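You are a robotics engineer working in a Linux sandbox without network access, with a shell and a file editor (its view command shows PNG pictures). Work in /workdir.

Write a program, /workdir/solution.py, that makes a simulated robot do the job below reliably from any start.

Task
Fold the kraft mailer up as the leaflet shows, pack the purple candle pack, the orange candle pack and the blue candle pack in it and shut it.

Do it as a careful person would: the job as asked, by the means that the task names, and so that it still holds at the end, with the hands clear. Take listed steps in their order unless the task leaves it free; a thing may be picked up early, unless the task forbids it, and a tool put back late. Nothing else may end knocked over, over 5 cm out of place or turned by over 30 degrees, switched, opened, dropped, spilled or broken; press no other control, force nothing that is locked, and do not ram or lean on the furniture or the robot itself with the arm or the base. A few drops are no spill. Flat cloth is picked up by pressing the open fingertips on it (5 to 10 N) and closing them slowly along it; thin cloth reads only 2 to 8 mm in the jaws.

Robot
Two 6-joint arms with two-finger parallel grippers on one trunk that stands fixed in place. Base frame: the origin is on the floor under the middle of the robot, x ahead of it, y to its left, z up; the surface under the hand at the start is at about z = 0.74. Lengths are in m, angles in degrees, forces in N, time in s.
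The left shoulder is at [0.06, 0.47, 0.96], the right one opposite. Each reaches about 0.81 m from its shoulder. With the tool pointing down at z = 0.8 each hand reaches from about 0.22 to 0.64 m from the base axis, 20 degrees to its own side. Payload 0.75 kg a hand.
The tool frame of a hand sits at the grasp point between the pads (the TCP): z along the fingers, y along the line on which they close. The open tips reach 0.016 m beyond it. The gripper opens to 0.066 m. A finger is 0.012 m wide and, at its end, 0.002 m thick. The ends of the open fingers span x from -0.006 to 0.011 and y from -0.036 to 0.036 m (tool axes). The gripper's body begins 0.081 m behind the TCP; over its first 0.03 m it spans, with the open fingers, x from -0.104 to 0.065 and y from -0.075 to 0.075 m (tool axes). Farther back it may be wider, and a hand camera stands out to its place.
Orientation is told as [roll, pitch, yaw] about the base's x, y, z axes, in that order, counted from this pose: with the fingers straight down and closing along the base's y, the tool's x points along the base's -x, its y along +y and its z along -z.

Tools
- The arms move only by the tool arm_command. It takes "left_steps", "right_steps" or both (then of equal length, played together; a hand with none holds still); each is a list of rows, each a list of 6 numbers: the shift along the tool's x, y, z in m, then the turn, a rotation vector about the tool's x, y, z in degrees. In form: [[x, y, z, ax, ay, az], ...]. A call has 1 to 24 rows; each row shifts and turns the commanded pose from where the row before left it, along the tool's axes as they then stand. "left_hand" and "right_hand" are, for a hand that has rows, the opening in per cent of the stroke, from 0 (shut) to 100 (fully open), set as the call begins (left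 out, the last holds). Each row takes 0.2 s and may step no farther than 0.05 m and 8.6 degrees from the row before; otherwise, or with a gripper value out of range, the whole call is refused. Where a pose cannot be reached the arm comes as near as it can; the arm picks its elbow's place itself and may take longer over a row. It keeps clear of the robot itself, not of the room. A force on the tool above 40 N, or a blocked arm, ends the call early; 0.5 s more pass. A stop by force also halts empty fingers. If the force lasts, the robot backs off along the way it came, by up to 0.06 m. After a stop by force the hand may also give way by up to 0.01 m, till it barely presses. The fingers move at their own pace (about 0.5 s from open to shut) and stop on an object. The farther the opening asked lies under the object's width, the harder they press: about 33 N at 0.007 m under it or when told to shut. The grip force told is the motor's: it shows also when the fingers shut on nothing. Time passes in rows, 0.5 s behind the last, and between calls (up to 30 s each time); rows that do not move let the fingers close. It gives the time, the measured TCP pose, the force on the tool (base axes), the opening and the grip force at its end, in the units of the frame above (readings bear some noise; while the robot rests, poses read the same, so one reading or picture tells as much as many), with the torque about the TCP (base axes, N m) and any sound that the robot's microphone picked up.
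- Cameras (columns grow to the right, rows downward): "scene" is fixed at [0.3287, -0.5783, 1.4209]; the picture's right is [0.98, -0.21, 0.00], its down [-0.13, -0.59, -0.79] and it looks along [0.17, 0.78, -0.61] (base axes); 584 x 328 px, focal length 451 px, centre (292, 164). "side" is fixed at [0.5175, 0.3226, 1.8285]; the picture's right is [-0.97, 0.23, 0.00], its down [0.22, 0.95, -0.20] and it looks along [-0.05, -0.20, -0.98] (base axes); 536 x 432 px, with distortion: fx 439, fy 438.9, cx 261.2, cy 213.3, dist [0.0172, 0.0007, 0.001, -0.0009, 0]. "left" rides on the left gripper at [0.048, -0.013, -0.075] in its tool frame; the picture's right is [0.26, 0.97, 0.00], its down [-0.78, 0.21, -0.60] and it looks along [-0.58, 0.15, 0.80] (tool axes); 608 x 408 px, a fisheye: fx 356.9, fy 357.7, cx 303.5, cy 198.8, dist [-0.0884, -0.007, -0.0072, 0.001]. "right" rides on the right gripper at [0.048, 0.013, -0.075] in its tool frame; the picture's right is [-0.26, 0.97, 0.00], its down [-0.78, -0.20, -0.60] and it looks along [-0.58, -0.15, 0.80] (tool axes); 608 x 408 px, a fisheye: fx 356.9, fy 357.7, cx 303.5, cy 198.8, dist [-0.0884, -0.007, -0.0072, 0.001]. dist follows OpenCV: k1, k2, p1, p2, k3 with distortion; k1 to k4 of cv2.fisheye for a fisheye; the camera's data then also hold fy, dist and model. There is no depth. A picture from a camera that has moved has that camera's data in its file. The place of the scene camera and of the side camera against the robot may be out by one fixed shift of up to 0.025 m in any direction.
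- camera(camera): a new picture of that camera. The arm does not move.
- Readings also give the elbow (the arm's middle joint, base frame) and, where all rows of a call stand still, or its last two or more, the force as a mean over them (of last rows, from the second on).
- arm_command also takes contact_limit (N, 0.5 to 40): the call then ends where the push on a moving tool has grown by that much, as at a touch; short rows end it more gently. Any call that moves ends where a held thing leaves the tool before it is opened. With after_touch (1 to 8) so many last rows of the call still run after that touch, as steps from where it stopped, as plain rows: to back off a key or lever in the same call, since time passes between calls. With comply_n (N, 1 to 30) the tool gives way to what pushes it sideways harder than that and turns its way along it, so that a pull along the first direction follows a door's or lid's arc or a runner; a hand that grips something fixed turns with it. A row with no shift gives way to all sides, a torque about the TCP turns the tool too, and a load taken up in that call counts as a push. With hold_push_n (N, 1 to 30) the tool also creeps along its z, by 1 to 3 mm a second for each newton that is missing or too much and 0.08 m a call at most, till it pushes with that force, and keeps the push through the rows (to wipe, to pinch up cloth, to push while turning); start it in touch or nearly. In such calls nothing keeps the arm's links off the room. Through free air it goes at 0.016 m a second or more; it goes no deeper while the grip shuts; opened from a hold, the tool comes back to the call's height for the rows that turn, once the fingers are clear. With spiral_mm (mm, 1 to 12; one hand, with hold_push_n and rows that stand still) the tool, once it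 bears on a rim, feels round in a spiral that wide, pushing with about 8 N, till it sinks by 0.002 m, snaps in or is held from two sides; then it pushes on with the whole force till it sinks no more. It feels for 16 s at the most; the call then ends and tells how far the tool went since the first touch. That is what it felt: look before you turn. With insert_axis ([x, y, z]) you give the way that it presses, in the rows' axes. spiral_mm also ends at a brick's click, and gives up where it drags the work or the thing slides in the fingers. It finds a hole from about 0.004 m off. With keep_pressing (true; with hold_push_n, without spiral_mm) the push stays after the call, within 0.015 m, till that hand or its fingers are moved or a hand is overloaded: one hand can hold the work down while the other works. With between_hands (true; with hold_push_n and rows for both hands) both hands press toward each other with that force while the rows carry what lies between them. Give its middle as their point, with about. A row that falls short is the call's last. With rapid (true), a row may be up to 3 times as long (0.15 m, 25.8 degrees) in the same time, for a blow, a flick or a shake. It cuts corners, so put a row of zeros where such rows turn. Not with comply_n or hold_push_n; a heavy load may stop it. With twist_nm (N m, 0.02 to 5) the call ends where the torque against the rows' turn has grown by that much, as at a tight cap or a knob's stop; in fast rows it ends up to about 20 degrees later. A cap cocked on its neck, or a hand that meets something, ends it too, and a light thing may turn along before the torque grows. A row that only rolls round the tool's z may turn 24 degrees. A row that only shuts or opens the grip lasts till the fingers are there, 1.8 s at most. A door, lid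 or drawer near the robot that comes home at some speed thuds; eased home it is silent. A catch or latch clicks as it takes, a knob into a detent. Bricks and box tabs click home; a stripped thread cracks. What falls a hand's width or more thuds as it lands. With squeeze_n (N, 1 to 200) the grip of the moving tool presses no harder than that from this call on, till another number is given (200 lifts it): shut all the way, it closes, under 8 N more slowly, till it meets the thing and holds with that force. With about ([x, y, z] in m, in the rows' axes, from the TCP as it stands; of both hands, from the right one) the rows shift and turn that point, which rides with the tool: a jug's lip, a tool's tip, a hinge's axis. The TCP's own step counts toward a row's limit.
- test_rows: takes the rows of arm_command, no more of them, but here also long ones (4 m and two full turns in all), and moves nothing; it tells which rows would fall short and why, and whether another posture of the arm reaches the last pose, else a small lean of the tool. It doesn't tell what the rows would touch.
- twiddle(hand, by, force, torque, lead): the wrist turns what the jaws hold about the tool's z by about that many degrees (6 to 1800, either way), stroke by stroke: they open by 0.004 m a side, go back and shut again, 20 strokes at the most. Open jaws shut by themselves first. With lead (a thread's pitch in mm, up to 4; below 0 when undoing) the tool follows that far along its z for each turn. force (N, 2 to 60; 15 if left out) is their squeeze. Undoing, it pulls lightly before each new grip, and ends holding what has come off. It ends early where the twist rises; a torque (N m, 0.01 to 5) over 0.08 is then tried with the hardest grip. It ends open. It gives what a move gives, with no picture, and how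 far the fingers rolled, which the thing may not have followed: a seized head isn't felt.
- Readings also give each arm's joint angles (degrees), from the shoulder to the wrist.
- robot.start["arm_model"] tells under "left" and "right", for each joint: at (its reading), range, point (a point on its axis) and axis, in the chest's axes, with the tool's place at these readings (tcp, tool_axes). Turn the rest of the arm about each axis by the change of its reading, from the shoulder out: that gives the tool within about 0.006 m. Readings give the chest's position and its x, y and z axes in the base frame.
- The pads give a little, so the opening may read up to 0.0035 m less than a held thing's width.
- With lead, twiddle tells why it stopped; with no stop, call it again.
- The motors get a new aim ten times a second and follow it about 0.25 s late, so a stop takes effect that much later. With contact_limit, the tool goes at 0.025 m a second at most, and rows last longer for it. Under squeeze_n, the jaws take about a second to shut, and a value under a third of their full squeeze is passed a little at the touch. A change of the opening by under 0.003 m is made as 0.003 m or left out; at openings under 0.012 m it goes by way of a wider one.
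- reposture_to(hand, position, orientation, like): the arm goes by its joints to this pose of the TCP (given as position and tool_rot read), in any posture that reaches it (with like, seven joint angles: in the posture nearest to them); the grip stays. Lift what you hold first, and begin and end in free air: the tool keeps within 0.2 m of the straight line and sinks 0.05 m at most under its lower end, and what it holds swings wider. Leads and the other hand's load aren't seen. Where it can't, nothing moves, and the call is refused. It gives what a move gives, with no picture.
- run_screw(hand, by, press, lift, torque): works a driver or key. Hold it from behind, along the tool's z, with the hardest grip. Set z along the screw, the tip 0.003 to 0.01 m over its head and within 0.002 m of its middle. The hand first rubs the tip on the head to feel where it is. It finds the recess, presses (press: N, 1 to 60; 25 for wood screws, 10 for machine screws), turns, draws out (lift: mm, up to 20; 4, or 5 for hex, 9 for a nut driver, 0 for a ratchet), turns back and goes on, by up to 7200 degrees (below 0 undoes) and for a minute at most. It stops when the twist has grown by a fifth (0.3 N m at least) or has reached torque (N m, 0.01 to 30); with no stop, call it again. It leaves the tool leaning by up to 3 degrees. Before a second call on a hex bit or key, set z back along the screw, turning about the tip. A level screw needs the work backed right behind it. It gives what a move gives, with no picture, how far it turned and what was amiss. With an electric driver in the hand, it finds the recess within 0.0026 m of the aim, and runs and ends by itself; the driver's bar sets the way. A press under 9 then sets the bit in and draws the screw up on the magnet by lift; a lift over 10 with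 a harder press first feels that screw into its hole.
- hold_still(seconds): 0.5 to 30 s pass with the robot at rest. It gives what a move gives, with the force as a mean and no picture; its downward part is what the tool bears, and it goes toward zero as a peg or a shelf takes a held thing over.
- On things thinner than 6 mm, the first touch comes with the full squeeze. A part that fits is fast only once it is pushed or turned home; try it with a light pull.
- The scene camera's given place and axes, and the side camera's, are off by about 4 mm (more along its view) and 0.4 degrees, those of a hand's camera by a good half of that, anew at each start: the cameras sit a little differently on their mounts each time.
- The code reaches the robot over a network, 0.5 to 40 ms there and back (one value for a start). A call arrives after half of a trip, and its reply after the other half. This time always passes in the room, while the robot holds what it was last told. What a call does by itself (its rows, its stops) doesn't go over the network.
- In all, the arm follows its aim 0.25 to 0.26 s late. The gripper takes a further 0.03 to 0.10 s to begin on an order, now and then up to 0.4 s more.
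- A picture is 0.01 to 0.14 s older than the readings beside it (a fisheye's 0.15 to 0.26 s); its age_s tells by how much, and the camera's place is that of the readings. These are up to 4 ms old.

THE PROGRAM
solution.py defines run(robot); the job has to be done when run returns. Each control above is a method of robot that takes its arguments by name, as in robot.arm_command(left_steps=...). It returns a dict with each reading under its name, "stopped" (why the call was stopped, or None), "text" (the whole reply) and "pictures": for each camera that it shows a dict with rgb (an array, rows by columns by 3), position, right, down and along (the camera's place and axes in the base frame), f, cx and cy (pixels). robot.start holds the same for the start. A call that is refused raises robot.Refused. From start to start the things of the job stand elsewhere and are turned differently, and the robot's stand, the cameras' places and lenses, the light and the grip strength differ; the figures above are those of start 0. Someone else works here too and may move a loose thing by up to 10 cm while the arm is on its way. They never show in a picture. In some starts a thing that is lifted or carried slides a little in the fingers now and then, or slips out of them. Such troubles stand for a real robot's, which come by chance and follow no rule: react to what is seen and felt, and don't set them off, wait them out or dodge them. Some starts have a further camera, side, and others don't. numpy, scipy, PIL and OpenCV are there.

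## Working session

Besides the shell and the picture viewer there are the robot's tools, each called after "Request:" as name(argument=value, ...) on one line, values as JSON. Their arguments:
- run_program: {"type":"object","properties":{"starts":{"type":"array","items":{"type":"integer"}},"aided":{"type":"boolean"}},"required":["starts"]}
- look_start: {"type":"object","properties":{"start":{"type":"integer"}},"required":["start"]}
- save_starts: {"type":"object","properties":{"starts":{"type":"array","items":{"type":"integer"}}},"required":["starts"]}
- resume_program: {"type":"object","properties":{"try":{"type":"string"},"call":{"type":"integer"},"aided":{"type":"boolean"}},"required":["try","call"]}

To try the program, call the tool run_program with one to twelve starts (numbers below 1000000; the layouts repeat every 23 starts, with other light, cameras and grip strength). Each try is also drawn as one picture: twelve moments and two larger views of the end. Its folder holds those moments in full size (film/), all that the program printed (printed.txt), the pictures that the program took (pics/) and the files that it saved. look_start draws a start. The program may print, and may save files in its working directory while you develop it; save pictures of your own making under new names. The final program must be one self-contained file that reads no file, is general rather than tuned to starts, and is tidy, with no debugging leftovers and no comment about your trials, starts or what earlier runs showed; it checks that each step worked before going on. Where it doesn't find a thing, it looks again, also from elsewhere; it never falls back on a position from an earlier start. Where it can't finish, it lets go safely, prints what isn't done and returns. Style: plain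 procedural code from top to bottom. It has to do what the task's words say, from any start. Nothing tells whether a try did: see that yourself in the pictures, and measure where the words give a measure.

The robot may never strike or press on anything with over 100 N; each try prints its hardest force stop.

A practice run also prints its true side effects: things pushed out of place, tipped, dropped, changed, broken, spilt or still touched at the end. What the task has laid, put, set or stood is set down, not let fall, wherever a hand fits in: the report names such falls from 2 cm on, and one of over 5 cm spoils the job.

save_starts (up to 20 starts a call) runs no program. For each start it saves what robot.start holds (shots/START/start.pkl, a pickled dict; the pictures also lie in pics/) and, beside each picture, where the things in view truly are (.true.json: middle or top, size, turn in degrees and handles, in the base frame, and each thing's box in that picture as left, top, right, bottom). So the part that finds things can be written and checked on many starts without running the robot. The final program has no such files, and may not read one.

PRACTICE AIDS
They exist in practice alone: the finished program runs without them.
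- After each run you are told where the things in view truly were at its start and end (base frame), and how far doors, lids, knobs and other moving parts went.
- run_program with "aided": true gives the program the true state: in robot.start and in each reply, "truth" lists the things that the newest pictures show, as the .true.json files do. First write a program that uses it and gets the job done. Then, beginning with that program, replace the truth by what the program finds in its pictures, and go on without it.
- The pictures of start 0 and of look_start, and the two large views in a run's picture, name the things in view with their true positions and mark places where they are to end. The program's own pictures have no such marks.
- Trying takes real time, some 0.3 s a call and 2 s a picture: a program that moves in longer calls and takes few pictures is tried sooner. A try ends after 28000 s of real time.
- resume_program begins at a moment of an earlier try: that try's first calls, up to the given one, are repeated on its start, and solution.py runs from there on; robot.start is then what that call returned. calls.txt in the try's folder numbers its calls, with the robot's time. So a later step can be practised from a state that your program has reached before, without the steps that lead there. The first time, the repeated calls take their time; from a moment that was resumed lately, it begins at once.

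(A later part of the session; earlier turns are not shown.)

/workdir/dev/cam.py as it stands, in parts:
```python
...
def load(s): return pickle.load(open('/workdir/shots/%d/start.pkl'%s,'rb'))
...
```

```bash
cd /workdir; cat dev/ops3.py; echo ------; cat dev/ops4.py
```

```text
def tip_pose(place, tilt, toward, roll=0, normal=None):
    """Pose in the mailer's frame of shut fingers that lean by tilt toward an azimuth.  At roll 0 they close in the
    plane in which they lean.  With a normal, they touch a face at place."""
    pose = aim(place, leaning(tilt, toward), spin(Z, toward) @ (-cos(tilt), 0, sin(tilt))) @ turn(Z, roll)
    if normal is not None:
        pose[:3, 3] += normal * (np.abs(normal @ pose[:3, :2]) @ (5, 2))
    return pose

def in_room(poses):
    return [job.box @ pose for pose in poses]

def pin(hand, x, y, tilt, toward, roll, force=25):
    spot = tip_pose((x, y, CARD), tilt, toward, roll, Z)
    poses = in_room([shift(z=12) @ spot @ shift(z=-40), shift(z=12) @ spot, shift(z=-1) @ spot])
    reach(hand, poses, 0, (False,))
    move(hand, poses[1:], 12)
    press(hand, force);say('pin', hand)

def withdraw(hand, distance=60, up=0, pace=25):
    arms[hand].push = np.zeros(3)
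    raised = shift(z=up) @ goal_of(hand)
    move(hand, [raised, raised @ shift(z=-distance)], pace)

def unpin(hand, distance=60):
    withdraw(hand, distance, 12)

def park(hand):
    place = {'left': (300, 480, 1000), 'right': (300, -250, 1000)}[hand]
    reach(hand, [aim(place, -Z, Y)], gap_of(hand), (False,))

def rest_of(bend):
    return 0.55 * (bend - 10)

WING, EAR = 'left wing', 'left front ear'
HOLDS = {WING: aim((-132, 172, 0), (sin(78), -cos(78), 0), Z), EAR: aim((-131, -87, 0), (sin(68), cos(68), 0), Z) @ HALF_TURN}

def hold_pose(flap, wall, angle, box=None):
    folds = {'back' if flap == WING else 'front': wall, flap: angle}
    return (job.box if box is None else box) @ panel_frame(flap, folds) @ HOLDS[flap]

def entry_pose(flap):
    at = hold_pose(flap, job.folds.get('front', 0) if flap == EAR else 0, job.folds[flap] + 3)
    return turn(job.box[:3, 1], (37 if flap == WING else 41) - job.folds[flap], at[:3, 3]) @ at

def take_flap(flap, later):
    at = entry_pose(flap)
    roll = reach('left', [at @ shift(z=-40), at, hold_pose(flap, 0, 50)] + later, 24, (False, True) if flap == WING else (False,))
    move('left', at @ roll, 12)
    P('flap gap', grip('left', 0))
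    move('left', hold_pose(flap, 0, 50) @ roll, 20)
    return roll

def edge_pose(inner, outward, gap, angle):
    return job.box @ turn(np.cross(outward, Z), angle, inner) @ aim(inner + outward * gap / 2, -Z, outward)

def lift_flap(hand, edge, outward, dip=-6, force=18, top=56, squeeze=4, inward=6, hold=0):
    edge = np.array(edge, float)
    def resting(away, angle, z=0):
        outer = edge + away * outward + z * Z
        return job.box @ turn(np.cross(outward, Z), angle, outer) @ aim(outer - outward * OPEN / 2, -Z, outward)
    inner = edge - OPEN * outward + CARD * Z
    roll = reach(hand, [resting(7, dip, 40), resting(7, dip)] + [edge_pose(inner, outward, OPEN, a) for a in (0, 30, top)], OPEN)
    fb = -1 if roll[1, 1] > 0 else 1
    move(hand, resting(7, dip, 8) @ roll, 15);settle(hand)
    move(hand, resting(7, dip, -1) @ roll, 5)
    toward = lambda a: -job.box[:3, :3] @ (cos(a) * outward + sin(a) * Z)
    shove(hand, [resting(a, dip, -1) @ roll for a in (5, 2, -1, -4, -4)], [3 * toward(0) - 4 * Z] * 4 + [-4 * Z]);say('slid',hand,-fb)
    press(hand, force);say('press %.0f'%arms[hand].push[2],hand,-fb)
    down = arms[hand].push
    poses = [resting(-4, dip, -1)] * 2 + [resting(-4, a, -1) for a in np.linspace(dip, -2, 4)[1:]] + [edge_pose(inner - 4 * outward - Z, outward, OPEN, -1)]
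    shove(hand, [pose @ roll for pose in poses], [down + inward * k * toward(0) for k in (.5, 1, 1, 1, 1, 1)]);say('landed',hand,fb)
    gap = grip(hand, 0, squeeze);say('squeeze',hand,fb)
    inner = apply(invert(job.box) @ pose_of(hand) @ roll, (0, -gap / 2, 0)) * (1, 1, 0) + CARD * Z
    def roll_over(angles):
        shove(hand, [edge_pose(inner, outward, gap, a) @ roll for a in angles], [down + inward * toward(a) for a in angles])
    roll_over((0, 1, 2, 4, 6, 9, 12));say('rot12',hand,fb);snap(hand,'rot',False)
    held = gap_of(hand) > gap - 12
    if held:
        roll_over(np.linspace(12, top, 14)[1:])
        say('rot',hand,fb);snap(hand,'rot',False)
        if hold: job.reading = job.robot.hold_still(seconds=hold);snap(hand,'held',False)
        roll_over(np.linspace(top, 35, 5)[1:])
    arms[hand].push = down
    move(hand, [edge_pose(inner, outward, OPEN, a) @ roll for a in (35 if held else 12, 10)], 20, gap=OPEN, squeeze=200)
    arms[hand].push = np.zeros(3)
    move(hand, [edge_pose(inner + z * Z, outward, OPEN, 10) @ roll for z in (4, 15, 50)], 15)
    snap(hand,'free')

def start_front_wall(station):
    for force, squeeze in ((18, 4), (25, 4), (25, 7)):
        lift_flap('left', (-149, -81, 0), -X, -6, force, 56, squeeze);snap('side')
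        if getattr(D,'dry',0): job.folds[EAR]=26
        if job.folds.get(EAR, 0) > 15: break
    else: raise Trouble('ear')
    swing = [hold_pose(EAR, a, 55, station) for a in (0, 25, 52)]
    take_flap(EAR, swing)
    move('left', swing[0], 20);job.box = station
    move('left', [shift(z=1) @ p for p in swing[1:]], 15);snap('left', 'swung', False);say('swung', 'left')
    move('left', hold_pose(EAR, 22, 32), 20);grip('left', 24);withdraw('left', 45);snap('left', 'free');snap('side', 'free')

def finger_pose(place, outward, tilt, gap, toward=None):
    along, up = -sin(tilt) * outward - cos(tilt) * Z, -cos(tilt) * outward + sin(tilt) * Z
    return job.box @ aim(place + up * gap / 2, along, up)

def raise_edge(hand, hinge, outward, radius, top, tilt, push, gap=16):
    hinge = np.array(hinge, float)
    ray = lambda a: cos(a) * outward + sin(a) * Z
    S = lambda r, a, z=0: finger_pose(hinge + r * ray(a) + z * Z, outward, tilt, gap)
    roll = reach(hand, [S(radius + 7, 0, 30), S(radius + 7, 0), S(radius, top / 2), S(radius, top)], gap)
    fb = -1 if roll[1, 1] > 0 else 1
    move(hand, S(radius + 7, 0, 8) @ roll, 12);settle(hand)
    move(hand, S(radius + 7, 0, -1) @ roll, 5);press(hand, 8);say('down', hand, fb)
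    R = job.box[:3, :3];dn = arms[hand].push
    shove(hand, [S(radius + r, 0, -1) @ roll for r in np.linspace(7,-5,7)[1:]], [dn - R @ outward * (push-dn[2]*.6) * k for k in (.4, .6, .8, 1, 1, 1)]);say('in', hand, fb)
    radius=(apply(invert(job.box)@pose_of(hand),(0,fb*gap/2,0))-hinge)@outward
    angles = [b for b in (0, .5, 1, 2, 4, 7, 10, 14, 18, 23, 28, 34, 40, 46, 52, 58, 64, 70) if b <= top]
    shove(hand, [S(radius, b) @ roll for b in angles], [-R @ ray(b) * push+dn*max(0,.6-.6*b) for b in angles])
    say('arc', hand, fb);snap(hand, 'arc', False)
    shove(hand, [S(radius+r, top*k) @ roll for r,k in((0,.8),(0,.6),(2,.5),(8,.4),(14,.4))], [-R @ ray(top*.6) * push*k for k in(.8,.6,.3,0,0)])
    move(hand, S(radius + 20, top *.4, 40) @ roll)

def wall_face(name, angle, x, r):
    pose = panel_frame(name, {name: angle})
    return apply(pose, (x, ENDS[name] * (WALL_HINGE + r), -CARD / 2)), -pose[:3, 2]

def fold_back_wall(station, bend=168):
    sched = ((15, 50), (30, 45), (50, 35), (70, 20), (95, 8), (112, 0), (128, 0), (142, 0))
    wing_pose = lambda a, b: hold_pose(WING, a, b, station)
    roll = take_flap(WING, [wing_pose(0, 50)] + [wing_pose(a, b) for a, b in sched])
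    move('left', wing_pose(0, 50) @ roll, 20);job.box = station
    swing = [wing_pose(a, b) @ roll for a, b in sched]
    pin('right', 80, -20, 44, -15, 270, 18)
    move('left', swing[:6], 20);snap('side', '112', False)
    unpin('right', 110)
    move('left', swing[6:], 20);snap('side', '142');snap('scene','142');say('swung', 'left')
    mark('swung')
    press_back_wall(station, roll, bend)

def press_back_wall(station, roll, bend):
    def wing_pose(a, b, lid=0):
        return job.box @ panel_frame(WING, {'back': a, 'lid': lid, WING: b}) @ HOLDS[WING] @ roll
    move('left', wing_pose(131, 0, 20), 10);snap('side', '142');say('flat','left')
    def presser(angle):
        lid = panel_frame('lid', {'back': angle, 'lid': np.interp(angle, (131, 168), (20, 13))})
        return job.box @ tip_pose(apply(lid, (78, LID_HINGE + 18, -CARD / 2)), 44, -10, 270, -lid[:3, 2])
    now = 131
    poses = [shift(z=25) @ presser(now) @ shift(z=-40), shift(z=25) @ presser(now), presser(now), presser(bend)]
    reach('right', poses, 0, (False,))
    move('right', poses[1:3], 12)
    shove('right', [presser(now + 1), presser(now + 2), presser(now + 3)], [-3 * Z, -6 * Z, -7 * Z]);say('R2', 'right')
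    grip('left', 36);snap('side', 'opened', False);withdraw('left', 40);snap('side', 'handed', False)
    angles = np.linspace(now + 3, bend, 7)
    shove('right', [presser(a) for a in angles], [-7 * Z] * 7);say('R2 down', 'right');wait(9);snap('side', 'down', False)
    shove('right', [presser(a) for a in angles[::-1]], [-f * Z for f in np.linspace(7, 5, 7)]);say('R2 up', 'right');snap('side', 'up')
    move('left', wing_pose(job.folds['back'], job.folds[WING], job.folds['lid']), 12);P('gap', grip('left', 0))
    withdraw('right', 110, 25)
    job.box = station
    move('left', [wing_pose(a, b, c) for a, b, c in ((120, 5, 8), (100, 12, 4), (91, 15, 0))], 20);snap('side', 'back', False)
    grip('left', 30);withdraw('left', 50);snap('side', 'released')

------

def clearance(pose, gap, folds, touched):
    """How far a hand, given in the mailer's frame, stays from the table and the card.  Its fingertips may touch some panels."""
    room = min(hand_clearance(pose, gap, mailer_points(folds, touched)), hand_corners(pose, gap, 40)[:, 2].min() + 4)
    for name in touched:
        room = min(room, hand_clearance(pose, gap, apply(panel_frame(name, folds), SAMPLES[name]), 30) + 6)
    return room

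def choose(hand, options, stages):
    """Takes the option whose stages (pose, opening, folds, touched panels) leave most room, and goes to the first stage."""
    best = (-5, None, None)
    for option in options:
        plan = stages(option)
        room = min(12, *(clearance(*stage) for stage in plan))
        if room > best[0]:
            play, q, _ = best_posture(hand, in_room(stage[0] for stage in plan), (False,))
            P('  option', option, 'card %.0f arm %.0f' % (room, play))
            if q is not None and min(room, play) > best[0]:
                best = (min(room, play), option, q, plan[0][1])
    if best[1] is None:
        raise Trouble(f"the {hand} hand finds no room to work")
    travel(hand, best[2], best[3])
    return best[1]

def fold_front_wall(bend=146, x=22, holds=(0, 30)):
    pin('right', 110, 30, 44, -15, 270)
    def pushing(angle, option):
        place, normal = wall_face('front', angle, x, 56)
        if angle < 70:
            place, normal = wall_face('front', angle, x, 65)[0] + (0, 5, -9), -Y
        return tip_pose(place, np.interp(angle, (25, 146), option[:2]), option[2], option[3], normal)
    def force(angle, strain):
        return job.box[:3, :3] @ (-wall_face('front', angle, x, 56)[1] * strain * 0.11 + Y * np.interp(angle, (50, 80), (4, 0)))
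    now = job.folds['front']
    angles = np.linspace(now, bend, 18)
    def stages(option):
        return [(shift(0, -16, 40) @ pushing(now, option), 0, job.folds, ())] + [
            (pushing(a, option), 0, {**job.folds, 'front': a}, ('front',)) for a in np.linspace(now, bend, 6)]
    option = choose('left', [(t0, t1, az, roll) for t0, t1 in ((14, 20), (8, 14), (8, 24)) for az in (-90, -70) for roll in (270, 0, 180)], stages)
    pusher = lambda angle: job.box @ pushing(angle, option)
    out = shift(*(-16 * job.box[:3, 1])) @ pusher(now)
    move('left', [out, pusher(now)], 10);say('at', 'left');snap('side', 'at', False)
    shove('left', [pusher(a) for a in angles[:9]], [force(a, a - max(now, rest_of(a))) for a in angles[:9]]);say('mid', 'left');snap('side', 'mid')
    if job.folds['front'] < 50: raise Trouble('wall')
    for hold in holds:
        shove('left', [pusher(a) for a in angles[9:]], [force(a, a - max(now, rest_of(a))) for a in angles[9:]]);say('down', 'left');snap('side', 'down', False)
        if hold: wait(hold);snap("side", "held %d" % hold, False)
        back = np.linspace(bend, 76, 10)
        shove('left', [pusher(a) for a in back] + [shift(*(-12 * job.box[:3, 1])) @ pusher(76)], [force(a, max(0, a - rest_of(bend))) for a in back] + [0 * Z]);snap('side', 'up', False)
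    withdraw('left', 60, 20);snap('side', 'released')

def fold_ear(end, bend=136, hold=20):
    name, e = f'left {end} ear', ENDS[end]
    now = job.folds.get(name, 0)
    def sweeper(angle, option):
        face = panel_frame(name, {**job.folds, name: angle})
        return tip_pose(apply(face, (-EAR_HINGE - 38, e * (WALL_HINGE + 15), -CARD / 2)), *option, -face[:3, 2])
    def stages(option):
        start = sweeper(now - 13, option)
        return [(start @ shift(z=-45), 0, job.folds, ()), (start, 0, job.folds, (name,))] + [
            (sweeper(a, option), 0, {**job.folds, name: a}, (name,)) for a in np.linspace(now, bend, 6)]
    option = choose('left', [(tilt, toward, roll) for tilt in (52, 46) for toward in (200, 194, 186) for roll in (270, 262)], stages)
    move('left', job.box @ sweeper(now - 13, option), 15)
    force = lambda a, strain: job.box[:3, :3] @ panel_frame(name, {**job.folds, name: a})[:3, 2] * strain * 0.045
    angles = np.linspace(now, bend, 14)
    shove('left', in_room(sweeper(a, option) for a in angles), [force(a, a - max(now, rest_of(a))) for a in angles]);say('ear', 'left');snap('left', 'ear', False)
    job.reading = job.robot.hold_still(seconds=hold);snap('left', 'held', False)
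    angles = np.linspace(bend, rest_of(bend) - 12, 8)
    shove('left', in_room(sweeper(a, option) for a in angles), [force(a, max(0, a - rest_of(bend))) for a in angles])
    withdraw('left', 50);snap('left', 'ear free')
    if getattr(D,'dry',0): job.folds[name]=78

CHAIN = ('left outer', 'left top', 'left inner')

def side_pose(tip, tilt, gap, finger):
    """The hand leaning outward by tilt, and a little away from the lid, with its inner (1) or outer (-1) fingertip at a place."""
    along, up = np.array([sin(tilt), 0, -cos(tilt)]), np.array([cos(tilt), 0, sin(tilt)])
    pose = aim(np.array(tip) - finger * up * gap / 2 - 26 * Y, along, -up)
    return turn(X, np.interp(tilt, (0, 45), (12, 16)), pose[:3, 3]) @ pose

def chain_pose(a, b, c, r, tilt, gap):
    face = panel_frame('left inner', dict(zip(CHAIN, (a, b, c))))
    return side_pose(apply(face, (-INNER_HINGE - r, 0, -CARD)), tilt, gap, 1)

def straddle_pose(tilt, gap, z=29):
    return side_pose((-OUTER_HINGE - CARD / 2, 0, z), tilt, gap, -1)

def roll_side():
    flat = lambda x, z: side_pose((x, 0, z + 1), 48, 0, 1)
    first = [flat(-252, 30), flat(-252, 3), flat(-228, 3)]
    carry = [(0, [(10, 4, 8, 52, 48), (22, 9, 11, 51, 48), (35, 13, 14, 50, 48)]), (22, [(47, 18, 18, 48, 48)]), (44, [(60, 24, 22, 45, 48)]),
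             (62, [(70, 29, 27, 42, 48), (80, 36, 34, 40, 47), (86, 43, 41, 38, 46)])]
    later = [(60, [(45, 27)]), (45, [(32, 29), (16, 30), (0, 30)]), (30, [(0, 28)]), (16, [(0, 25)])]
    every = first + [chain_pose(*k, g) for g, ks in carry for k in ks] + [straddle_pose(t, g, z) for g, ks in later for t, z in ks]
    roll = reach('left', in_room(every), 0, (False,))
    P('camera toward', (invert(job.box) @ goal_of('left'))[:3, 0])
    move('left', job.box @ first[1], 10);settle('left');say('low', 'left')
    move('left', job.box @ first[2], 8);say('under', 'left');snap('left', 'under', False)
    for g, ks in carry:
        move('left', in_room(chain_pose(*k, g) for k in ks), 12, g);say('carry %s' % (ks[-1][:3],), 'left', -1);snap('left', 'carry', False)
    mark('carried')
    for g, ks in later:
        firm('left', in_room(straddle_pose(t, g, z) for t, z in ks), 12, g);say('straddle %s' % (ks[-1],), 'left', 1);snap('left', 'straddle', False)
    mark('straddled')
    firm('left', job.box @ straddle_pose(0, 9, 25), 12, 0);say('shut', 'left', 1);snap('left', 'shut', False);mark('shut')
    grip('left', 50);snap('left', 'opened', False);snap('side', 'opened', False)
```

```bash
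cd /workdir; cat dev/ops5.py; echo ------; cat dev/e13.py; echo -----; cat dev/e14.py; cat dev/mk.sh dev/o.sh dev/mont.py; ls start0 start0/pics pics shots/3 shots/3/pics
```

```text
def wait(seconds):
    while seconds > 0:
        job.reading = job.robot.hold_still(seconds=min(30, seconds));seconds -= 30

def press_wall(end, options, x, bend=142, extra=12, hold=10):
    e, now = ENDS[end], job.folds[end]
    def pushing(angle, option):
        place, normal = wall_face(end, angle, x, 56)
        if angle < 70 and end == 'front':
            place, normal = wall_face(end, angle, x, 65)[0] + (0, 5, -9), -Y
        return tip_pose(place, np.interp(angle, (now, bend), option[:2]), option[2], option[3], normal)
    def force(angle, strain):
        return job.box[:3, :3] @ (-wall_face(end, angle, x, 56)[1] * strain * 0.11 - e * Y * np.interp(angle, (50, 80), (4, 0)))
    angles = np.linspace(now, bend, int((bend - now) / 7) + 1)
    def stages(option):
        out = shift(0, e * 14, 0) @ pushing(now, option)
        return [(out @ shift(z=-40), 0, job.folds, ()), (out, 0, job.folds, (end,))] + [
            (pushing(a, option), 0, {**job.folds, end: a}, (end,)) for a in np.linspace(now, bend, 6)]
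    option = choose('left', options, stages)
    pusher = lambda angle: job.box @ pushing(angle, option)
    out = lambda angle: shift(*(14 * e * job.box[:3, 1])) @ pusher(angle)
    move('left', [out(now), pusher(now)], 10);say('at', 'left')
    shove('left', [pusher(a) for a in angles], [force(a, a - max(now, rest_of(a))) for a in angles]);say('down', 'left');snap('side', 'down', False)
    down = -wall_face(end, bend + 12, x, 56)[1]
    shove('left', [pusher(bend)] * 3, [force(bend, 55) + job.box[:3, :3] @ down * extra * k for k in (.3, .7, 1)]);say('extra', 'left');snap('side', 'extra', False)
    wait(hold);snap('side', 'held', False)
    back = np.linspace(bend, 84, 9)
    shove('left', [pusher(bend)] + [pusher(a) for a in back] + [out(80)], [force(bend, 55)] + [force(a, max(0, a - 86)) for a in back] + [0 * Z])
    withdraw('left', 60);snap('side', 'released')
    if getattr(D,'dry',0): job.folds[end]=86
FRONT_OPTIONS = [(t0, t1, az, roll) for t0, t1 in ((14, 20), (8, 14), (8, 24)) for az in (-90, -70) for roll in (270, 0, 180)]
BACK_OPTIONS = [(t0, t1, az, roll) for t0, t1 in ((45, 30), (52, 35), (38, 25)) for az in (120, 135, 150) for roll in (270, 90, 225, 315, 0, 180)]

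def firm(hand, poses, pace, gap=None):
    for _ in range(4):
        try:
            return move(hand, poses, pace, gap)
        except Trouble as t:
            if 'held thing' not in str(t): raise
            poses = np.reshape(poses, (-1, 4, 4))[-1]

def edge_up(flap, y, top=55):
    hinge = -(WING_HINGE if 'wing' in flap else EAR_HINGE)
    for push, tilt in ((9, 28), (9, 45)):
        raise_edge('left', (hinge, y, 0), -X, 149 + hinge, top, tilt, push, 20);snap('left', 'raised')
        if getattr(D,'dry',0): job.folds[flap]=26
        if job.folds.get(flap, 0) > 15: return
    raise Trouble(flap)

def swing_front(station):
    swing = [hold_pose(EAR, a, 55, station) for a in (0, 25, 52)]
    take_flap(EAR, swing)
    move('left', swing[0], 20);job.box = station
    move('left', [shift(z=1) @ p for p in swing[1:]], 15);wait(3);snap('left', 'swung', False);say('swung', 'left')
    move('left', hold_pose(EAR, 27, 32), 20);grip('left', 24);withdraw('left', 45);snap('side', 'free')
    if getattr(D,'dry',0): job.folds['front']=27

def nudge_front(to=93):
    def pushing(angle):
        place, normal = wall_face('front', angle, -22, 56)
        return job.box @ tip_pose(place, 14, -90, 270, normal)
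    now = job.folds['front']
    poses = [shift(z=40) @ pushing(now - 14), pushing(now - 14), pushing(to), pushing(now - 10), shift(z=40) @ pushing(now - 14)]
    roll = reach('left', poses, 0)
    move('left', [p @ roll for p in poses[1:3]], 8);say('nudge', 'left');snap('side', 'nudged', False)
    move('left', [p @ roll for p in poses[3:]], 10);snap('side', 'free')

def hold_back_wall(upright=91, x=82, r=32):
    def grasp(angle, option):
        return panel_frame('back', {'back': angle}) @ aim((x, WALL_HINGE + r, 0), (-sin(option[0]), -cos(option[0]), 0), option[1] * Z)
    now = job.folds['back']
    def stages(option):
        return [(grasp(now, option) @ shift(z=-d), 30, job.folds, ()) for d in (90, 45, 0)] + [
            (grasp(upright, option), 30, {**job.folds, 'back': upright}, ())]
    option = choose('right', [(tilt, up) for tilt in (55, 62, 68) for up in (1, -1)], stages)
    move('right', job.box @ grasp(now, option), 15);P('gap', grip('right', 0))
    angles = np.linspace(now, upright, 5)
    shove('right', in_room(grasp(a, option) for a in angles), [-k * Z for k in np.linspace(2, 10, 5)]);say('holding', 'right');snap('side', 'holding')

def crease_back(roll, force=18, bend=143, hold=10):
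    wing_pose = lambda a, lid: job.box @ panel_frame(WING, {'back': a, 'lid': lid}) @ HOLDS[WING] @ roll
    move('left', wing_pose(131, 0), 10);snap('side', '131');say('flat', 'left')
    def presser(angle):
        place, normal = wall_face('back', angle, 70, 56)
        return job.box @ tip_pose(place, 44, -10, 270, normal)
    poses = [shift(z=25) @ presser(131) @ shift(z=-40), shift(z=25) @ presser(131), presser(131), presser(bend)]
    reach('right', poses, 0, (False,))
    move('right', poses[1:3], 12)
    angles = np.linspace(131, bend, 6)
    down = job.box[:3, :3] @ -wall_face('back', 160, 0, 0)[1]
    def both(angles, forces):
        paths = {'left': [nearest_posture('left', wing_pose(a, (131 - a)), arms['left'].goal) for a in angles],
                 'right': [nearest_posture('right', presser(a), arms['right'].goal) for a in angles]}
        drive(paths, pushes={'right': [down * f for f in forces]})
    both(angles, np.linspace(2, force, 6));say('pressed', 'right');say('pressed', 'left');snap('side', 'pressed', False)
    wait(hold);snap('side', 'held', False)
    both(angles[::-1], np.linspace(force, 0, 6))
    withdraw('right', 110, 25)
    move('left', [wing_pose(a, 0) for a in (115, 100, 90)], 20);snap('side', 'back', False)
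    grip('left', 30);withdraw('left', 50);snap('side', 'released')

def nudge(end, to=94):
    e, now = ENDS[end], job.folds[end]
    def pushing(angle, option):
        place, normal = wall_face(end, angle, -88, 45)
        return tip_pose(place, *option, normal)
    def stages(option):
        start = pushing(now - 14, option)
        return [(start @ shift(z=-45), 0, job.folds, ()), (start, 0, job.folds, (end,)), (pushing(to, option), 0, {**job.folds, end: to}, (end,))]
    option = choose('left', [(tilt, 180 - e * az, roll) for tilt in (52, 58) for az in (24, 34, 44) for roll in (270, 90)], stages)
    move('left', job.box @ pushing(now - 14, option), 15)
    move('left', job.box @ pushing(to, option), 5);say('nudge', 'left');snap('side', 'nudged', False)
    move('left', job.box @ pushing(now - 10, option), 8);withdraw('left', 50);snap('side', 'free')

def carry_by_wing(station):
    grasp = lambda box: box @ panel_frame(WING, job.folds) @ aim((-130, 185, 0), (sin(50), -cos(50), 0), Z)
    poses = [grasp(job.box) @ shift(z=-50), grasp(job.box), shift(z=3) @ grasp(job.box), shift(z=3) @ grasp(station), grasp(station)]
    roll = reach('left', poses, 36)
    move('left', poses[1] @ roll, 15);P('gap', grip('left', 0))
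    move('left', [p @ roll for p in poses[2:]], 15);job.box = station
    grip('left', 36);withdraw('left', 50);snap('side', 'carried')

def pin(hand, x, y, tilt=0, toward=0, roll=0, force=25):
    def stages(option):
        spot = tip_pose((x, y, CARD), *option, Z)
        return [(pose, 0, job.folds, tuple(n for n in PANELS if abs(panel_frame(n, job.folds)[2, 2]) > .98)) for pose in (shift(z=12) @ spot @ shift(z=-40), shift(z=12) @ spot, shift(z=-1) @ spot)]
    option = choose(hand, [(t, a, 270) for t in (44, 51, 58) for a in (-15, -2, -28)], stages)
    move(hand, in_room(stage[0] for stage in stages(option)[1:]), 12)
    press(hand, force);say('pin', hand)
------

def run(robot):
    resume(robot,'045_start3/mark_back.pkl');guarded(go)
def go():
    station=on_table(398,245,-98)

    pin('right',88,-70,44,-15,270,28)
    try: edge_up(EAR,-78);unpin('right');snap('side')
    except Trouble:
        unpin('right');snap('side')
        for _ in range(3):
            lift_flap('left', (-149, -81, 0), -X);snap('side')
            if job.folds.get(EAR, 0) > 15: break
        else: raise
    swing_front(station);mark('front')
    pin('right', 110, 30, 44, -15, 270)
    press_wall('front',FRONT_OPTIONS,22,146,14,12);mark('walls')
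    unpin('right');pin('right',85,0,44,-15,270)
    fold_ear('back',136,8);nudge('back');fold_ear('front',136,8);nudge('front');mark('ears')
    raise_edge('left',(-172,0,0),-X,INNER_EDGE-172,52,48,11,0);snap('left','raised');mark('raised')
    roll_side()
-----

def run(robot):
    resume(robot,'046_start3/mark_shut.pkl');guarded(go)
def go():
    def at(y,z,lean,gap):
        pose=aim((-OUTER_HINGE-CARD/2+gap/2,y,z),-Z,-X)
        return job.box@turn(X,lean,pose[:3,3])@pose
    say('start','left',1);wait(1);say('start','left',1)
    grip('left',28);say('opened','left',1);P(job.reading['text'][:1500])
    y,z,lean=-20,25,10
    firm('left',at(y,z,lean,28),10,28);say('open','left',1);snap('left','open',False)
    firm('left',at(y,z+4,lean,14),10,0);say('shut','left',1);snap('left','shut %d'%z,False)
    for dz in (0,-4,-8,-12):
        firm('left',at(y,z+dz,lean,10),4,0);say('down','left',1);snap('left','down',False)
    P(job.reading['text'][:1500])
    firm('left',at(y,z-4,lean,10),4,0);say('eased','left',1)
    grip('left',40);say('opened','left',1);snap('left','open',False)
#!/bin/bash
# mk.sh experiment.py : sources + aids + experiment -> solution.py
cd /workdir; cat src/[a-y]_*.py dev/dbg.py $1 > solution.py; python3 -c "import solution"
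#!/bin/bash
grep -v option /workdir/runs/$(printf %03d $((10#$1)))_*/out.txt | sed -E "s/'//g; s/\b[LR]?[a-z]+: -?[0-1](, |\})//g; s/ +/ /g" | cut -c1-${2:-170}
import sys;sys.path.insert(0,'/workdir/dev')
from vis import *
d=sys.argv[1];d=sorted(glob.glob('/workdir/runs/%03d_*'%int(d)))[0] if d.isdigit() else d
L=pickle.load(open(d+'/log.pkl','rb'))['log']
idx=eval(sys.argv[2]) if len(sys.argv)>2 else range(len(L))
ims=[]
for i in idx:
    im=L[i]['pic']['rgb'].copy();cv2.putText(im,'%d %s'%(i,L[i]['tag']),(5,20),0,.7,(255,0,0),2);ims.append(im)
montage(ims,'/workdir/m1.png',cols=int(sys.argv[3]) if len(sys.argv)>3 else 3,scale=float(sys.argv[4]) if len(sys.argv)>4 else .8)
pics:

shots/3:
pics
start.pkl

shots/3/pics:
000_left.json
000_left.png
000_left.true.json
000_right.json
000_right.png
000_right.true.json
000_scene.json
000_scene.png
000_scene.true.json
000_side.json
000_side.png
000_side.true.json

start0:
pics

start0/pics:
000_left.json
000_left.png
000_right.json
000_right.png
000_scene.json
000_scene.png
000_side.json
000_side.png
```

View /workdir/start0/pics/000_scene.png

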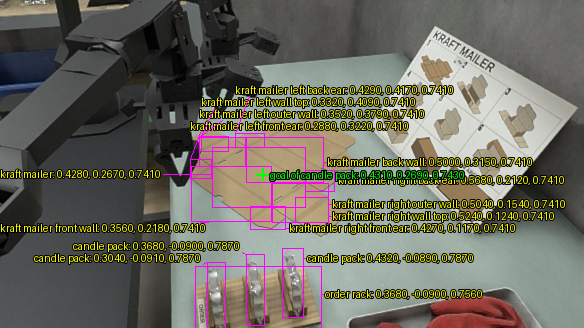

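View /workdir/start0/pics/000_side.png

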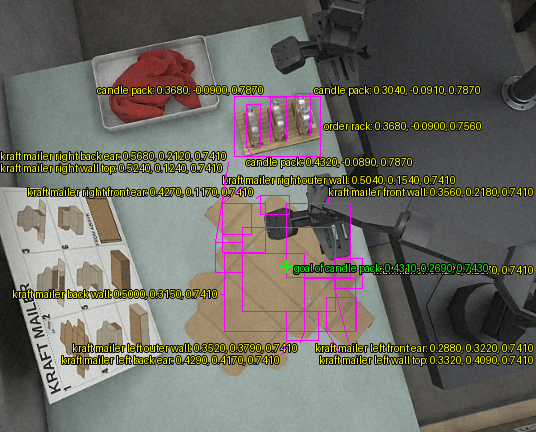

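```bash
cd /workdir; python3 -c "
import json
for t in json.load(open('shots/3/pics/000_side.true.json')): print(t)
" | cut -c1-600; dev/o.sh 46 220 | sed -E 's/ q \[.*//' | tail -60
```

```text
time_s
things
#117 t172 MARK front
#120 t178 pin r at [109.5 29.9 6.6] err [-0.5 -0.1 1.1] F [ 5. -1.1 24. ] gap 0.0
#122 t186 at l at [ 22.8 -115.4 21.8] err [ 0.8 -2.1 1.9] F [-3.2 -6.1 1.9] gap 0.0
#123 t190 down l at [ 23.5 -10. 35.7] err [ 1.5 -0.9 0.7] F [-0.9 -6.5 8. ] gap 0.0
#124 t190 [5] down side ([0.408, 0.242, 0.741], -102.0, 0) {Rbaea: -10, fr: 136, ba: 82, 
#125 t191 extra l at [23.3 -8.8 32.7] err [ 1.3 0.2 -2.2] F [ 0.1 -5.9 10.7] gap 0.0
#126 t191 [6] extra side ([0.408, 0.242, 0.741], -102.0, 0) {Rbaea: -10, fr: 139, Rfrea: -5, ba: 82, Lfrea: -4}
#128 t203 [7] held side ([0.408, 0.242, 0.741], -102.0, 0) {Rbaea: -10, fr: 140, Rfrea: -8, ba: 82, Lfrea: -9}
#131 t208 [8] released side ([0.408, 0.242, 0.742], -102.0, 0) {Rbaea: -10, fr: 83, ba: 82, 
#131 t208 MARK walls
#135 t214 pin r at [84.5 -0.9 6.7] err [-0.5 -0.9 1.3] F [ 2.2 -0.8 26.2] gap 0.0
#140 t227 ear l at [-73.2 26.5 23.5] err [2.7 0.2 3.1] F [ 0. -7.4 3.2] gap 0.0
#141 t227 [9] ear left ([0.406, 0.24, 0.741], -103.0, 0) {Lbaea: -13, Rbaea: -10, ba: 76, Lwi: 13, fr: 83}
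#143 t236 [10] held left ([0.406, 0.24, 0.741], -103.0, 0) {Lbaea: -13, Rbaea: -10, ba: 76, Lwi: 13, fr: 83}
#146 t239 [11] ear free left ([0.406, 0.24, 0.741], -103.0, 0) {Rbaea: -10, Lbaea: -13, Lwi: 13, ba: 76, fr: 83}
#151 t249 nudge l at [-87.2 55.7 49. ] err [0.8 0.5 2.3] F [-1.3 13.2 -5.8] gap 0.0
#152 t249 [12] nudged side ([0.406, 0.24, 0.741], -103.0, 0) {Lbaea: -6, Lwi: 14, Rbaea: -10, ba: 95, fr: 83, 
#155 t252 [13] free side ([0.406, 0.24, 0.741], -103.0, 0) {Lwi: 14, Rbaea: -10, Lbaea: -9, ba: 88, fr: 83, 
#158 t260 ear l at [-73.5 -29.9 20.4] err [ 1.9 -3.3 0.5] F [-3.3 6.3 -6.3] gap 0.0
#159 t260 [14] ear left ([0.406, 0.24, 0.741], -103.0, 0) {Lfrea: 138, Rbaea: -10, fr: 78, Lbaea: -9, ba: 88, 
#161 t269 [15] held left ([0.406, 0.24, 0.741], -103.0, 0) {Lfrea: 140, Rbaea: -10, fr: 77, Lbaea: -9, ba: 88, 
#164 t272 [16] ear free left ([0.406, 0.24, 0.741], -103.0, 0) {Rbaea: -10, Lfrea: 83, ba: 88, Lbaea: -9, fr: 77}
#169 t282 nudge l at [-88.7 -58.8 45.7] err [-0.7 -3.2 -1. ] F [-0.1 -3.4 -5.8] gap 0.0
#170 t282 [17] nudged side ([0.406, 0.24, 0.741], -103.0, 0) {Lfrea: 83, Rbaea: -10, fr: 85, ba: 88, 
#173 t284 [18] free side ([0.406, 0.24, 0.741], -103.0, 0) {Rbaea: -10, Lfrea: 83, ba: 88, fr: 84, 
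#173 t284 MARK ears
#181 t294 down l at [-245.3 -0.5 -1.3] err [ 1. -0.5 -0.3] F [ 3.1 -7.3 6.5] gap 0.0
#182 t296 in l at [-234.6 -0.9 -1.1] err [-0.3 -0.9 -0.1] F [-16.3 7.5 -5.4] gap 0.0
#183 t300 arc l at [-206.2 -4.4 43.2] err [ 4.3 -4.4 -6.1] F [-7.5 6.4 -3.8] gap 0.0
#184 t300 [19] arc left ([0.406, 0.24, 0.741], -103.0, 0) {Lin: 24, Rbaea: -10, Lto: 22, Lou: 5, ba: 88, fr: 84, 
#187 t302 [20] raised left ([0.406, 0.24, 0.741], -103.0, 0) {Rbaea: -10, Lin: 8, ba: 88, fr: 84, Lto: 7}
#187 t302 MARK raised
#190 t309 camera toward [-0. -1. -0.3]
#194 t313 low l at [-252.1 -26.1 4.2] err [-0.1 -0.1 0.2] F [-4.3 6. -4.9] gap 0.0
#195 t314 under l at [-232.8 -25.8 7.3] err [-4.8 0.2 3.3] F [-8. 4.8 -5.4] gap 0.0
#196 t314 [21] under left ([0.406, 0.24, 0.741], -103.0, 0) {Lin: 9, Rbaea: -10, Lto: 7, ba: 88, fr: 84, 
#197 t316 carry (35, 13, 14) l at [-190.1 -25.7 87.9] err [-2.8 0.3 1.2] F [-5.5 4.7 -5.3] gap 0.0
#198 t316 [22] carry left ([0.406, 0.24, 0.741], -103.0, 0) {Lin: 21, Rbaea: -10, Lto: 20, ba: 85, fr: 84, Lou: 26, 
#199 t317 carry (47, 18, 18) l at [-163.5 -27.5 104.4] err [-4. 0.7 2.2] F [-5.9 6.5 -3.4] gap 21.8
#200 t317 [23] carry left ([0.406, 0.24, 0.741], -103.0, 0) {Lin: 24, Rbaea: -10, Lto: 23, Lou: 38, ba: 82, fr: 84, Lfrea: 83}
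#201 t318 carry (60, 24, 22) l at [-130.2 -29.6 109.9] err [-3.2 0.9 1.7] F [-5.1 6.3 -4.7] gap 43.9
#202 t318 [24] carry left ([0.406, 0.24, 0.741], -103.0, 0) {Lin: 23, Lto: 23, Rbaea: -10, Lfrea: 83, Lou: 56, ba: 77, fr: 84, Lwi: 14, 
#203 t320 carry (86, 43, 41) l at [-69.2 -30.6 83.3] err [-2.7 1.6 2.8] F [-4. 0.2 4.9] gap 62.0
#204 t320 [25] carry left ([0.406, 0.24, 0.742], -103.0, 0) {Lto: 63, Lin: 24, Lfrea: 86, Lou: 76, Rbaea: -10, fr: 82, Lbaea: -19, ba: 71}
#204 t320 MARK carried
#205 t321 straddle (45, 27) l at [-108.1 -17.9 31.1] err [-3.5 2.4 3.1] F [-3.5 0.2 5.4] gap 59.4
#206 t321 [26] straddle left ([0.406, 0.24, 0.742], -103.0, 0) {Lfrea: 87, Lto: 76, Lin: 23, Lou: 79, Rbaea: -10, Lbaea: -19, fr: 82, ba: 70}
#207 t325 straddle (0, 30) l at [-103.6 -26.1 32.2] err [ 0.5 -0.1 2.2] F [-2.6 -6.5 3.2] gap 43.6
#208 t325 [27] straddle left ([0.407, 0.24, 0.742], -103.0, 0) {Lfrea: 89, Lin: 51, Lto: 87, Lou: 88, Rbaea: -10, fr: 83, ba: 65, Lbaea: -18}
#209 t326 straddle (0, 28) l at [-104.4 -24.8 31.1] err [0.6 1.2 3.1] F [0. 0.8 4.7] gap 30.4
#210 t326 [28] straddle left ([0.407, 0.24, 0.742], -103.0, 0) {Lfrea: 89, Lin: 66, Lou: 89, Lto: 86, Rbaea: -10, fr: 83, Lbaea: -16, ba: 65}
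#211 t328 straddle (0, 25) l at [-103. -23.4 30.9] err [2.9 2.6 5.9] F [1.1 0.9 9. ] gap 18.2
#212 t328 [29] straddle left ([0.408, 0.24, 0.742], -103.0, 0) {Lfrea: 89, Lin: 77, Lou: 89, Lto: 88, Rbaea: -10, fr: 84, Lbaea: -13, ba: 63}
#212 t328 MARK straddled
#213 t328 shut l at [-102.9 -23. 30.8] err [5.8 3. 5.8] F [2.9 3.4 6.7] gap 16.8
#214 t328 [30] shut left ([0.408, 0.24, 0.742], -104.0, 0) {Lfrea: 89, Lin: 83, Lou: 89, Lto: 84, Rbaea: -10, fr: 84, Lbaea: -13, ba: 63}
#214 t328 MARK shut
#216 t330 [31] opened left ([0.408, 0.24, 0.742], -104.0, 0) {Lfrea: 89, Lou: 88, Lin: 69, Lto: 78, Rbaea: -10, fr: 84, Lbaea: -12, ba: 63}
#217 t330 [32] opened side ([0.408, 0.24, 0.742], -104.0, 0) {Lfrea: 89, Lou: 88, Lin: 69, Lto: 78, Rbaea: -10, fr: 84, Lbaea: -12, ba: 63}
#217 t330 real 356
```

```bash
cd /workdir; python3 -c "
import json
for t in json.load(open('shots/3/pics/000_side.true.json'))['things']: print(t)
" | cut -c1-420; dev/o.sh 47 200 | sed -E 's/ q \[.*//' | head -40; python3 dev/mont.py 48 "[0,1,3,4]" 2 1.0
```

```text
{'name': 'kraft mailer', 'centre': [0.362, 0.038, 0.741], 'size': [0.206, 0.108, 0.003], 'yaw': -51.0, 'tilt': 0, 'foot_top_z': [0.74, 0.743], 'box': [209, 210, 277, 300]}
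{'name': 'candle pack', 'centre': [0.321, -0.263, 0.787], 'size': [0.08, 0.075, 0.017], 'yaw': -179.0, 'tilt': 90, 'foot_top_z': [0.749, 0.824], 'box': [276, 136, 311, 155]}
{'name': 'kraft mailer inside', 'top': [0.365, 0.041, 0.743], 'size': [0.162, 0.081], 'yaw': -51.0}
{'name': 'candle pack', 'centre': [0.322, -0.327, 0.787], 'size': [0.08, 0.075, 0.017], 'yaw': -179.0, 'tilt': 90, 'foot_top_z': [0.749, 0.824], 'box': [282, 113, 317, 133]}
{'name': 'candle pack', 'centre': [0.324, -0.391, 0.787], 'size': [0.08, 0.075, 0.017], 'yaw': -179.0, 'tilt': 90, 'foot_top_z': [0.749, 0.824], 'box': [289, 89, 324, 111]}
{'name': 'kraft mailer front wall', 'centre': [0.295, -0.016, 0.741], 'moves': 'turns', 'axis': [-0.63, 0.78, 0.0], 'pivot': [0.32, 0.004, 0.741], 'now': 0.0, 'shut_open': [90.0, 0.0], 'box': [248, 202, 281, 281]}
{'name': 'order rack', 'centre': [0.322, -0.327, 0.756], 'size': [0.12, 0.2, 0.033], 'yaw': -179.0, 'tilt': 0, 'foot_top_z': [0.74, 0.773], 'box': [266, 89, 329, 170]}
{'name': 'kraft mailer left front ear', 'centre': [0.218, 0.08, 0.741], 'handles': [[0.21, 0.097, 0.741]], 'moves': 'turns', 'axis': [0.78, 0.63, 0.0], 'pivot': [0.232, 0.06, 0.741], 'now': -0.0, 'shut_open': [90.0, 0.0], 'box': [278, 281, 285, 297]}
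{'name': 'kraft mailer right front ear', 'centre': [0.374, -0.112, 0.741], 'handles': [[0.389, -0.123, 0.741]], 'moves': 'turns', 'axis': [-0.78, -0.63, 0.0], 'pivot': [0.358, -0.094, 0.741], 'now': -0.0, 'shut_open': [90.0, 0.0], 'box': [242, 187, 270, 211]}
{'name': 'kraft mailer left outer wall', 'centre': [0.277, 0.144, 0.741], 'moves': 'turns', 'axis': [0.78, 0.63, 0.0], 'pivot': [0.297, 0.118, 0.741], 'now': -0.0, 'shut_open': [90.0, 0.0], 'box': [238, 284, 283, 324]}
{'name': 'red t-shirt', 'centre': [0.67, -0.457, 0.767], 'corners': [[0.546, -0.514, 0.757], [0.68, -0.562, 0.745], [0.756, -0.392, 0.757], [0.556, -0.378, 0.747]], 'top_z': 0.802, 'own_corners': [[0.644, -0.534, 0.745], [0.567, -0.38, 0.745], [0.695, -0.393, 0.745], [0.683, -0.478, 0.745]], 'lies_open': 0.19, 'neck': [0.697, -0.39, 0.746], 'box': [146, 11, 237, 86]}
{'name': 'kraft mailer right outer wall', 'centre': [0.448, -0.067, 0.741], 'moves': 'turns', 'axis': [-0.78, -0.63, 0.0], 'pivot': [0.428, -0.042, 0.741], 'now': -0.0, 'shut_open': [90.0, 0.0], 'box': [200, 187, 247, 226]}
{'name': 'kraft mailer back wall', 'centre': [0.43, 0.093, 0.741], 'moves': 'turns', 'axis': [0.63, -0.78, 0.0], 'pivot': [0.404, 0.072, 0.741], 'now': -0.0, 'shut_open': [90.0, 0.0], 'box': [186, 226, 238, 309]}
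{'name': 'kraft mailer left wall top', 'centre': [0.254, 0.171, 0.741], 'moves': 'turns', 'axis': [0.78, 0.63, 0.0], 'pivot': [0.256, 0.169, 0.741], 'now': -0.0, 'shut_open': [90.0, 0.0], 'box': [248, 310, 282, 326]}
{'name': 'plastic tray', 'centre': [0.65, -0.47, 0.758], 'size': [0.205, 0.3, 0.036], 'yaw': -90.0, 'tilt': 0, 'foot_top_z': [0.74, 0.776], 'box': [133, -7, 256, 95]}
{'name': 'kraft mailer left back ear', 'centre': [0.35, 0.188, 0.741], 'handles': [[0.336, 0.199, 0.741]], 'moves': 'turns', 'axis': [0.78, 0.63, 0.0], 'pivot': [0.367, 0.171, 0.741], 'now': 0.0, 'shut_open': [90.0, 0.0], 'box': [215, 299, 242, 324]}
#215 t330 open l at [-101.1 -5.2 40.2] err [ 3.8 4.8 10.2] F [-3.7 -8.5 1.8] gap 28.1
#216 t330 [0] open left ([0.419, 0.233, 0.745], -108.0, 2) {Lfrea: 89, Lin: 87, Lto: 65, Lou: 89, Rou: 2, Rbaea: -7, fr: 83, Lbaea: -14, ba: 62}
#217 t332 shut l at [-95.8 -4.4 39.6] err [6.3 5.6 9.6] F [ 0.8 2.6 -0.9] gap 8.6
#217 t332 33.0
#218 t332 [1] shut 30 left ([0.419, 0.23, 0.744], -107.0, 2) {Lfrea: 90, Lin: 110, Lto: 70, Lou: 90, Rou: 2, Rbaea: -8, fr: 82, Lbaea: -15, ba: 62}
#219 t335 wait l at [-95.6 -5. 39.2] err [6.3 5. 9.2] F [-0.3 1.2 0.3] gap 8.3
#220 t336 up l at [-95.5 -6.6 42.3] err [8.4 3.4 6.3] F [ 2.6 4.7 -9. ] gap 8.3
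#221 t336 [2] up left ([0.421, 0.231, 0.746], -105.0, 2) {Lfrea: 90, Lin: 112, Lto: 68, Lou: 90, Rou: 2, Rbaea: -8, fr: 82, Lbaea: -15, ba: 62}
#223 t337 [3] open left ([0.422, 0.228, 0.742], -106.0, 0) {Lfrea: 89, Lin: 81, Lto: 55, Lou: 86, Rbaea: -9, fr: 82, Lbaea: -12, ba: 62}
#223 t337 real 293
```

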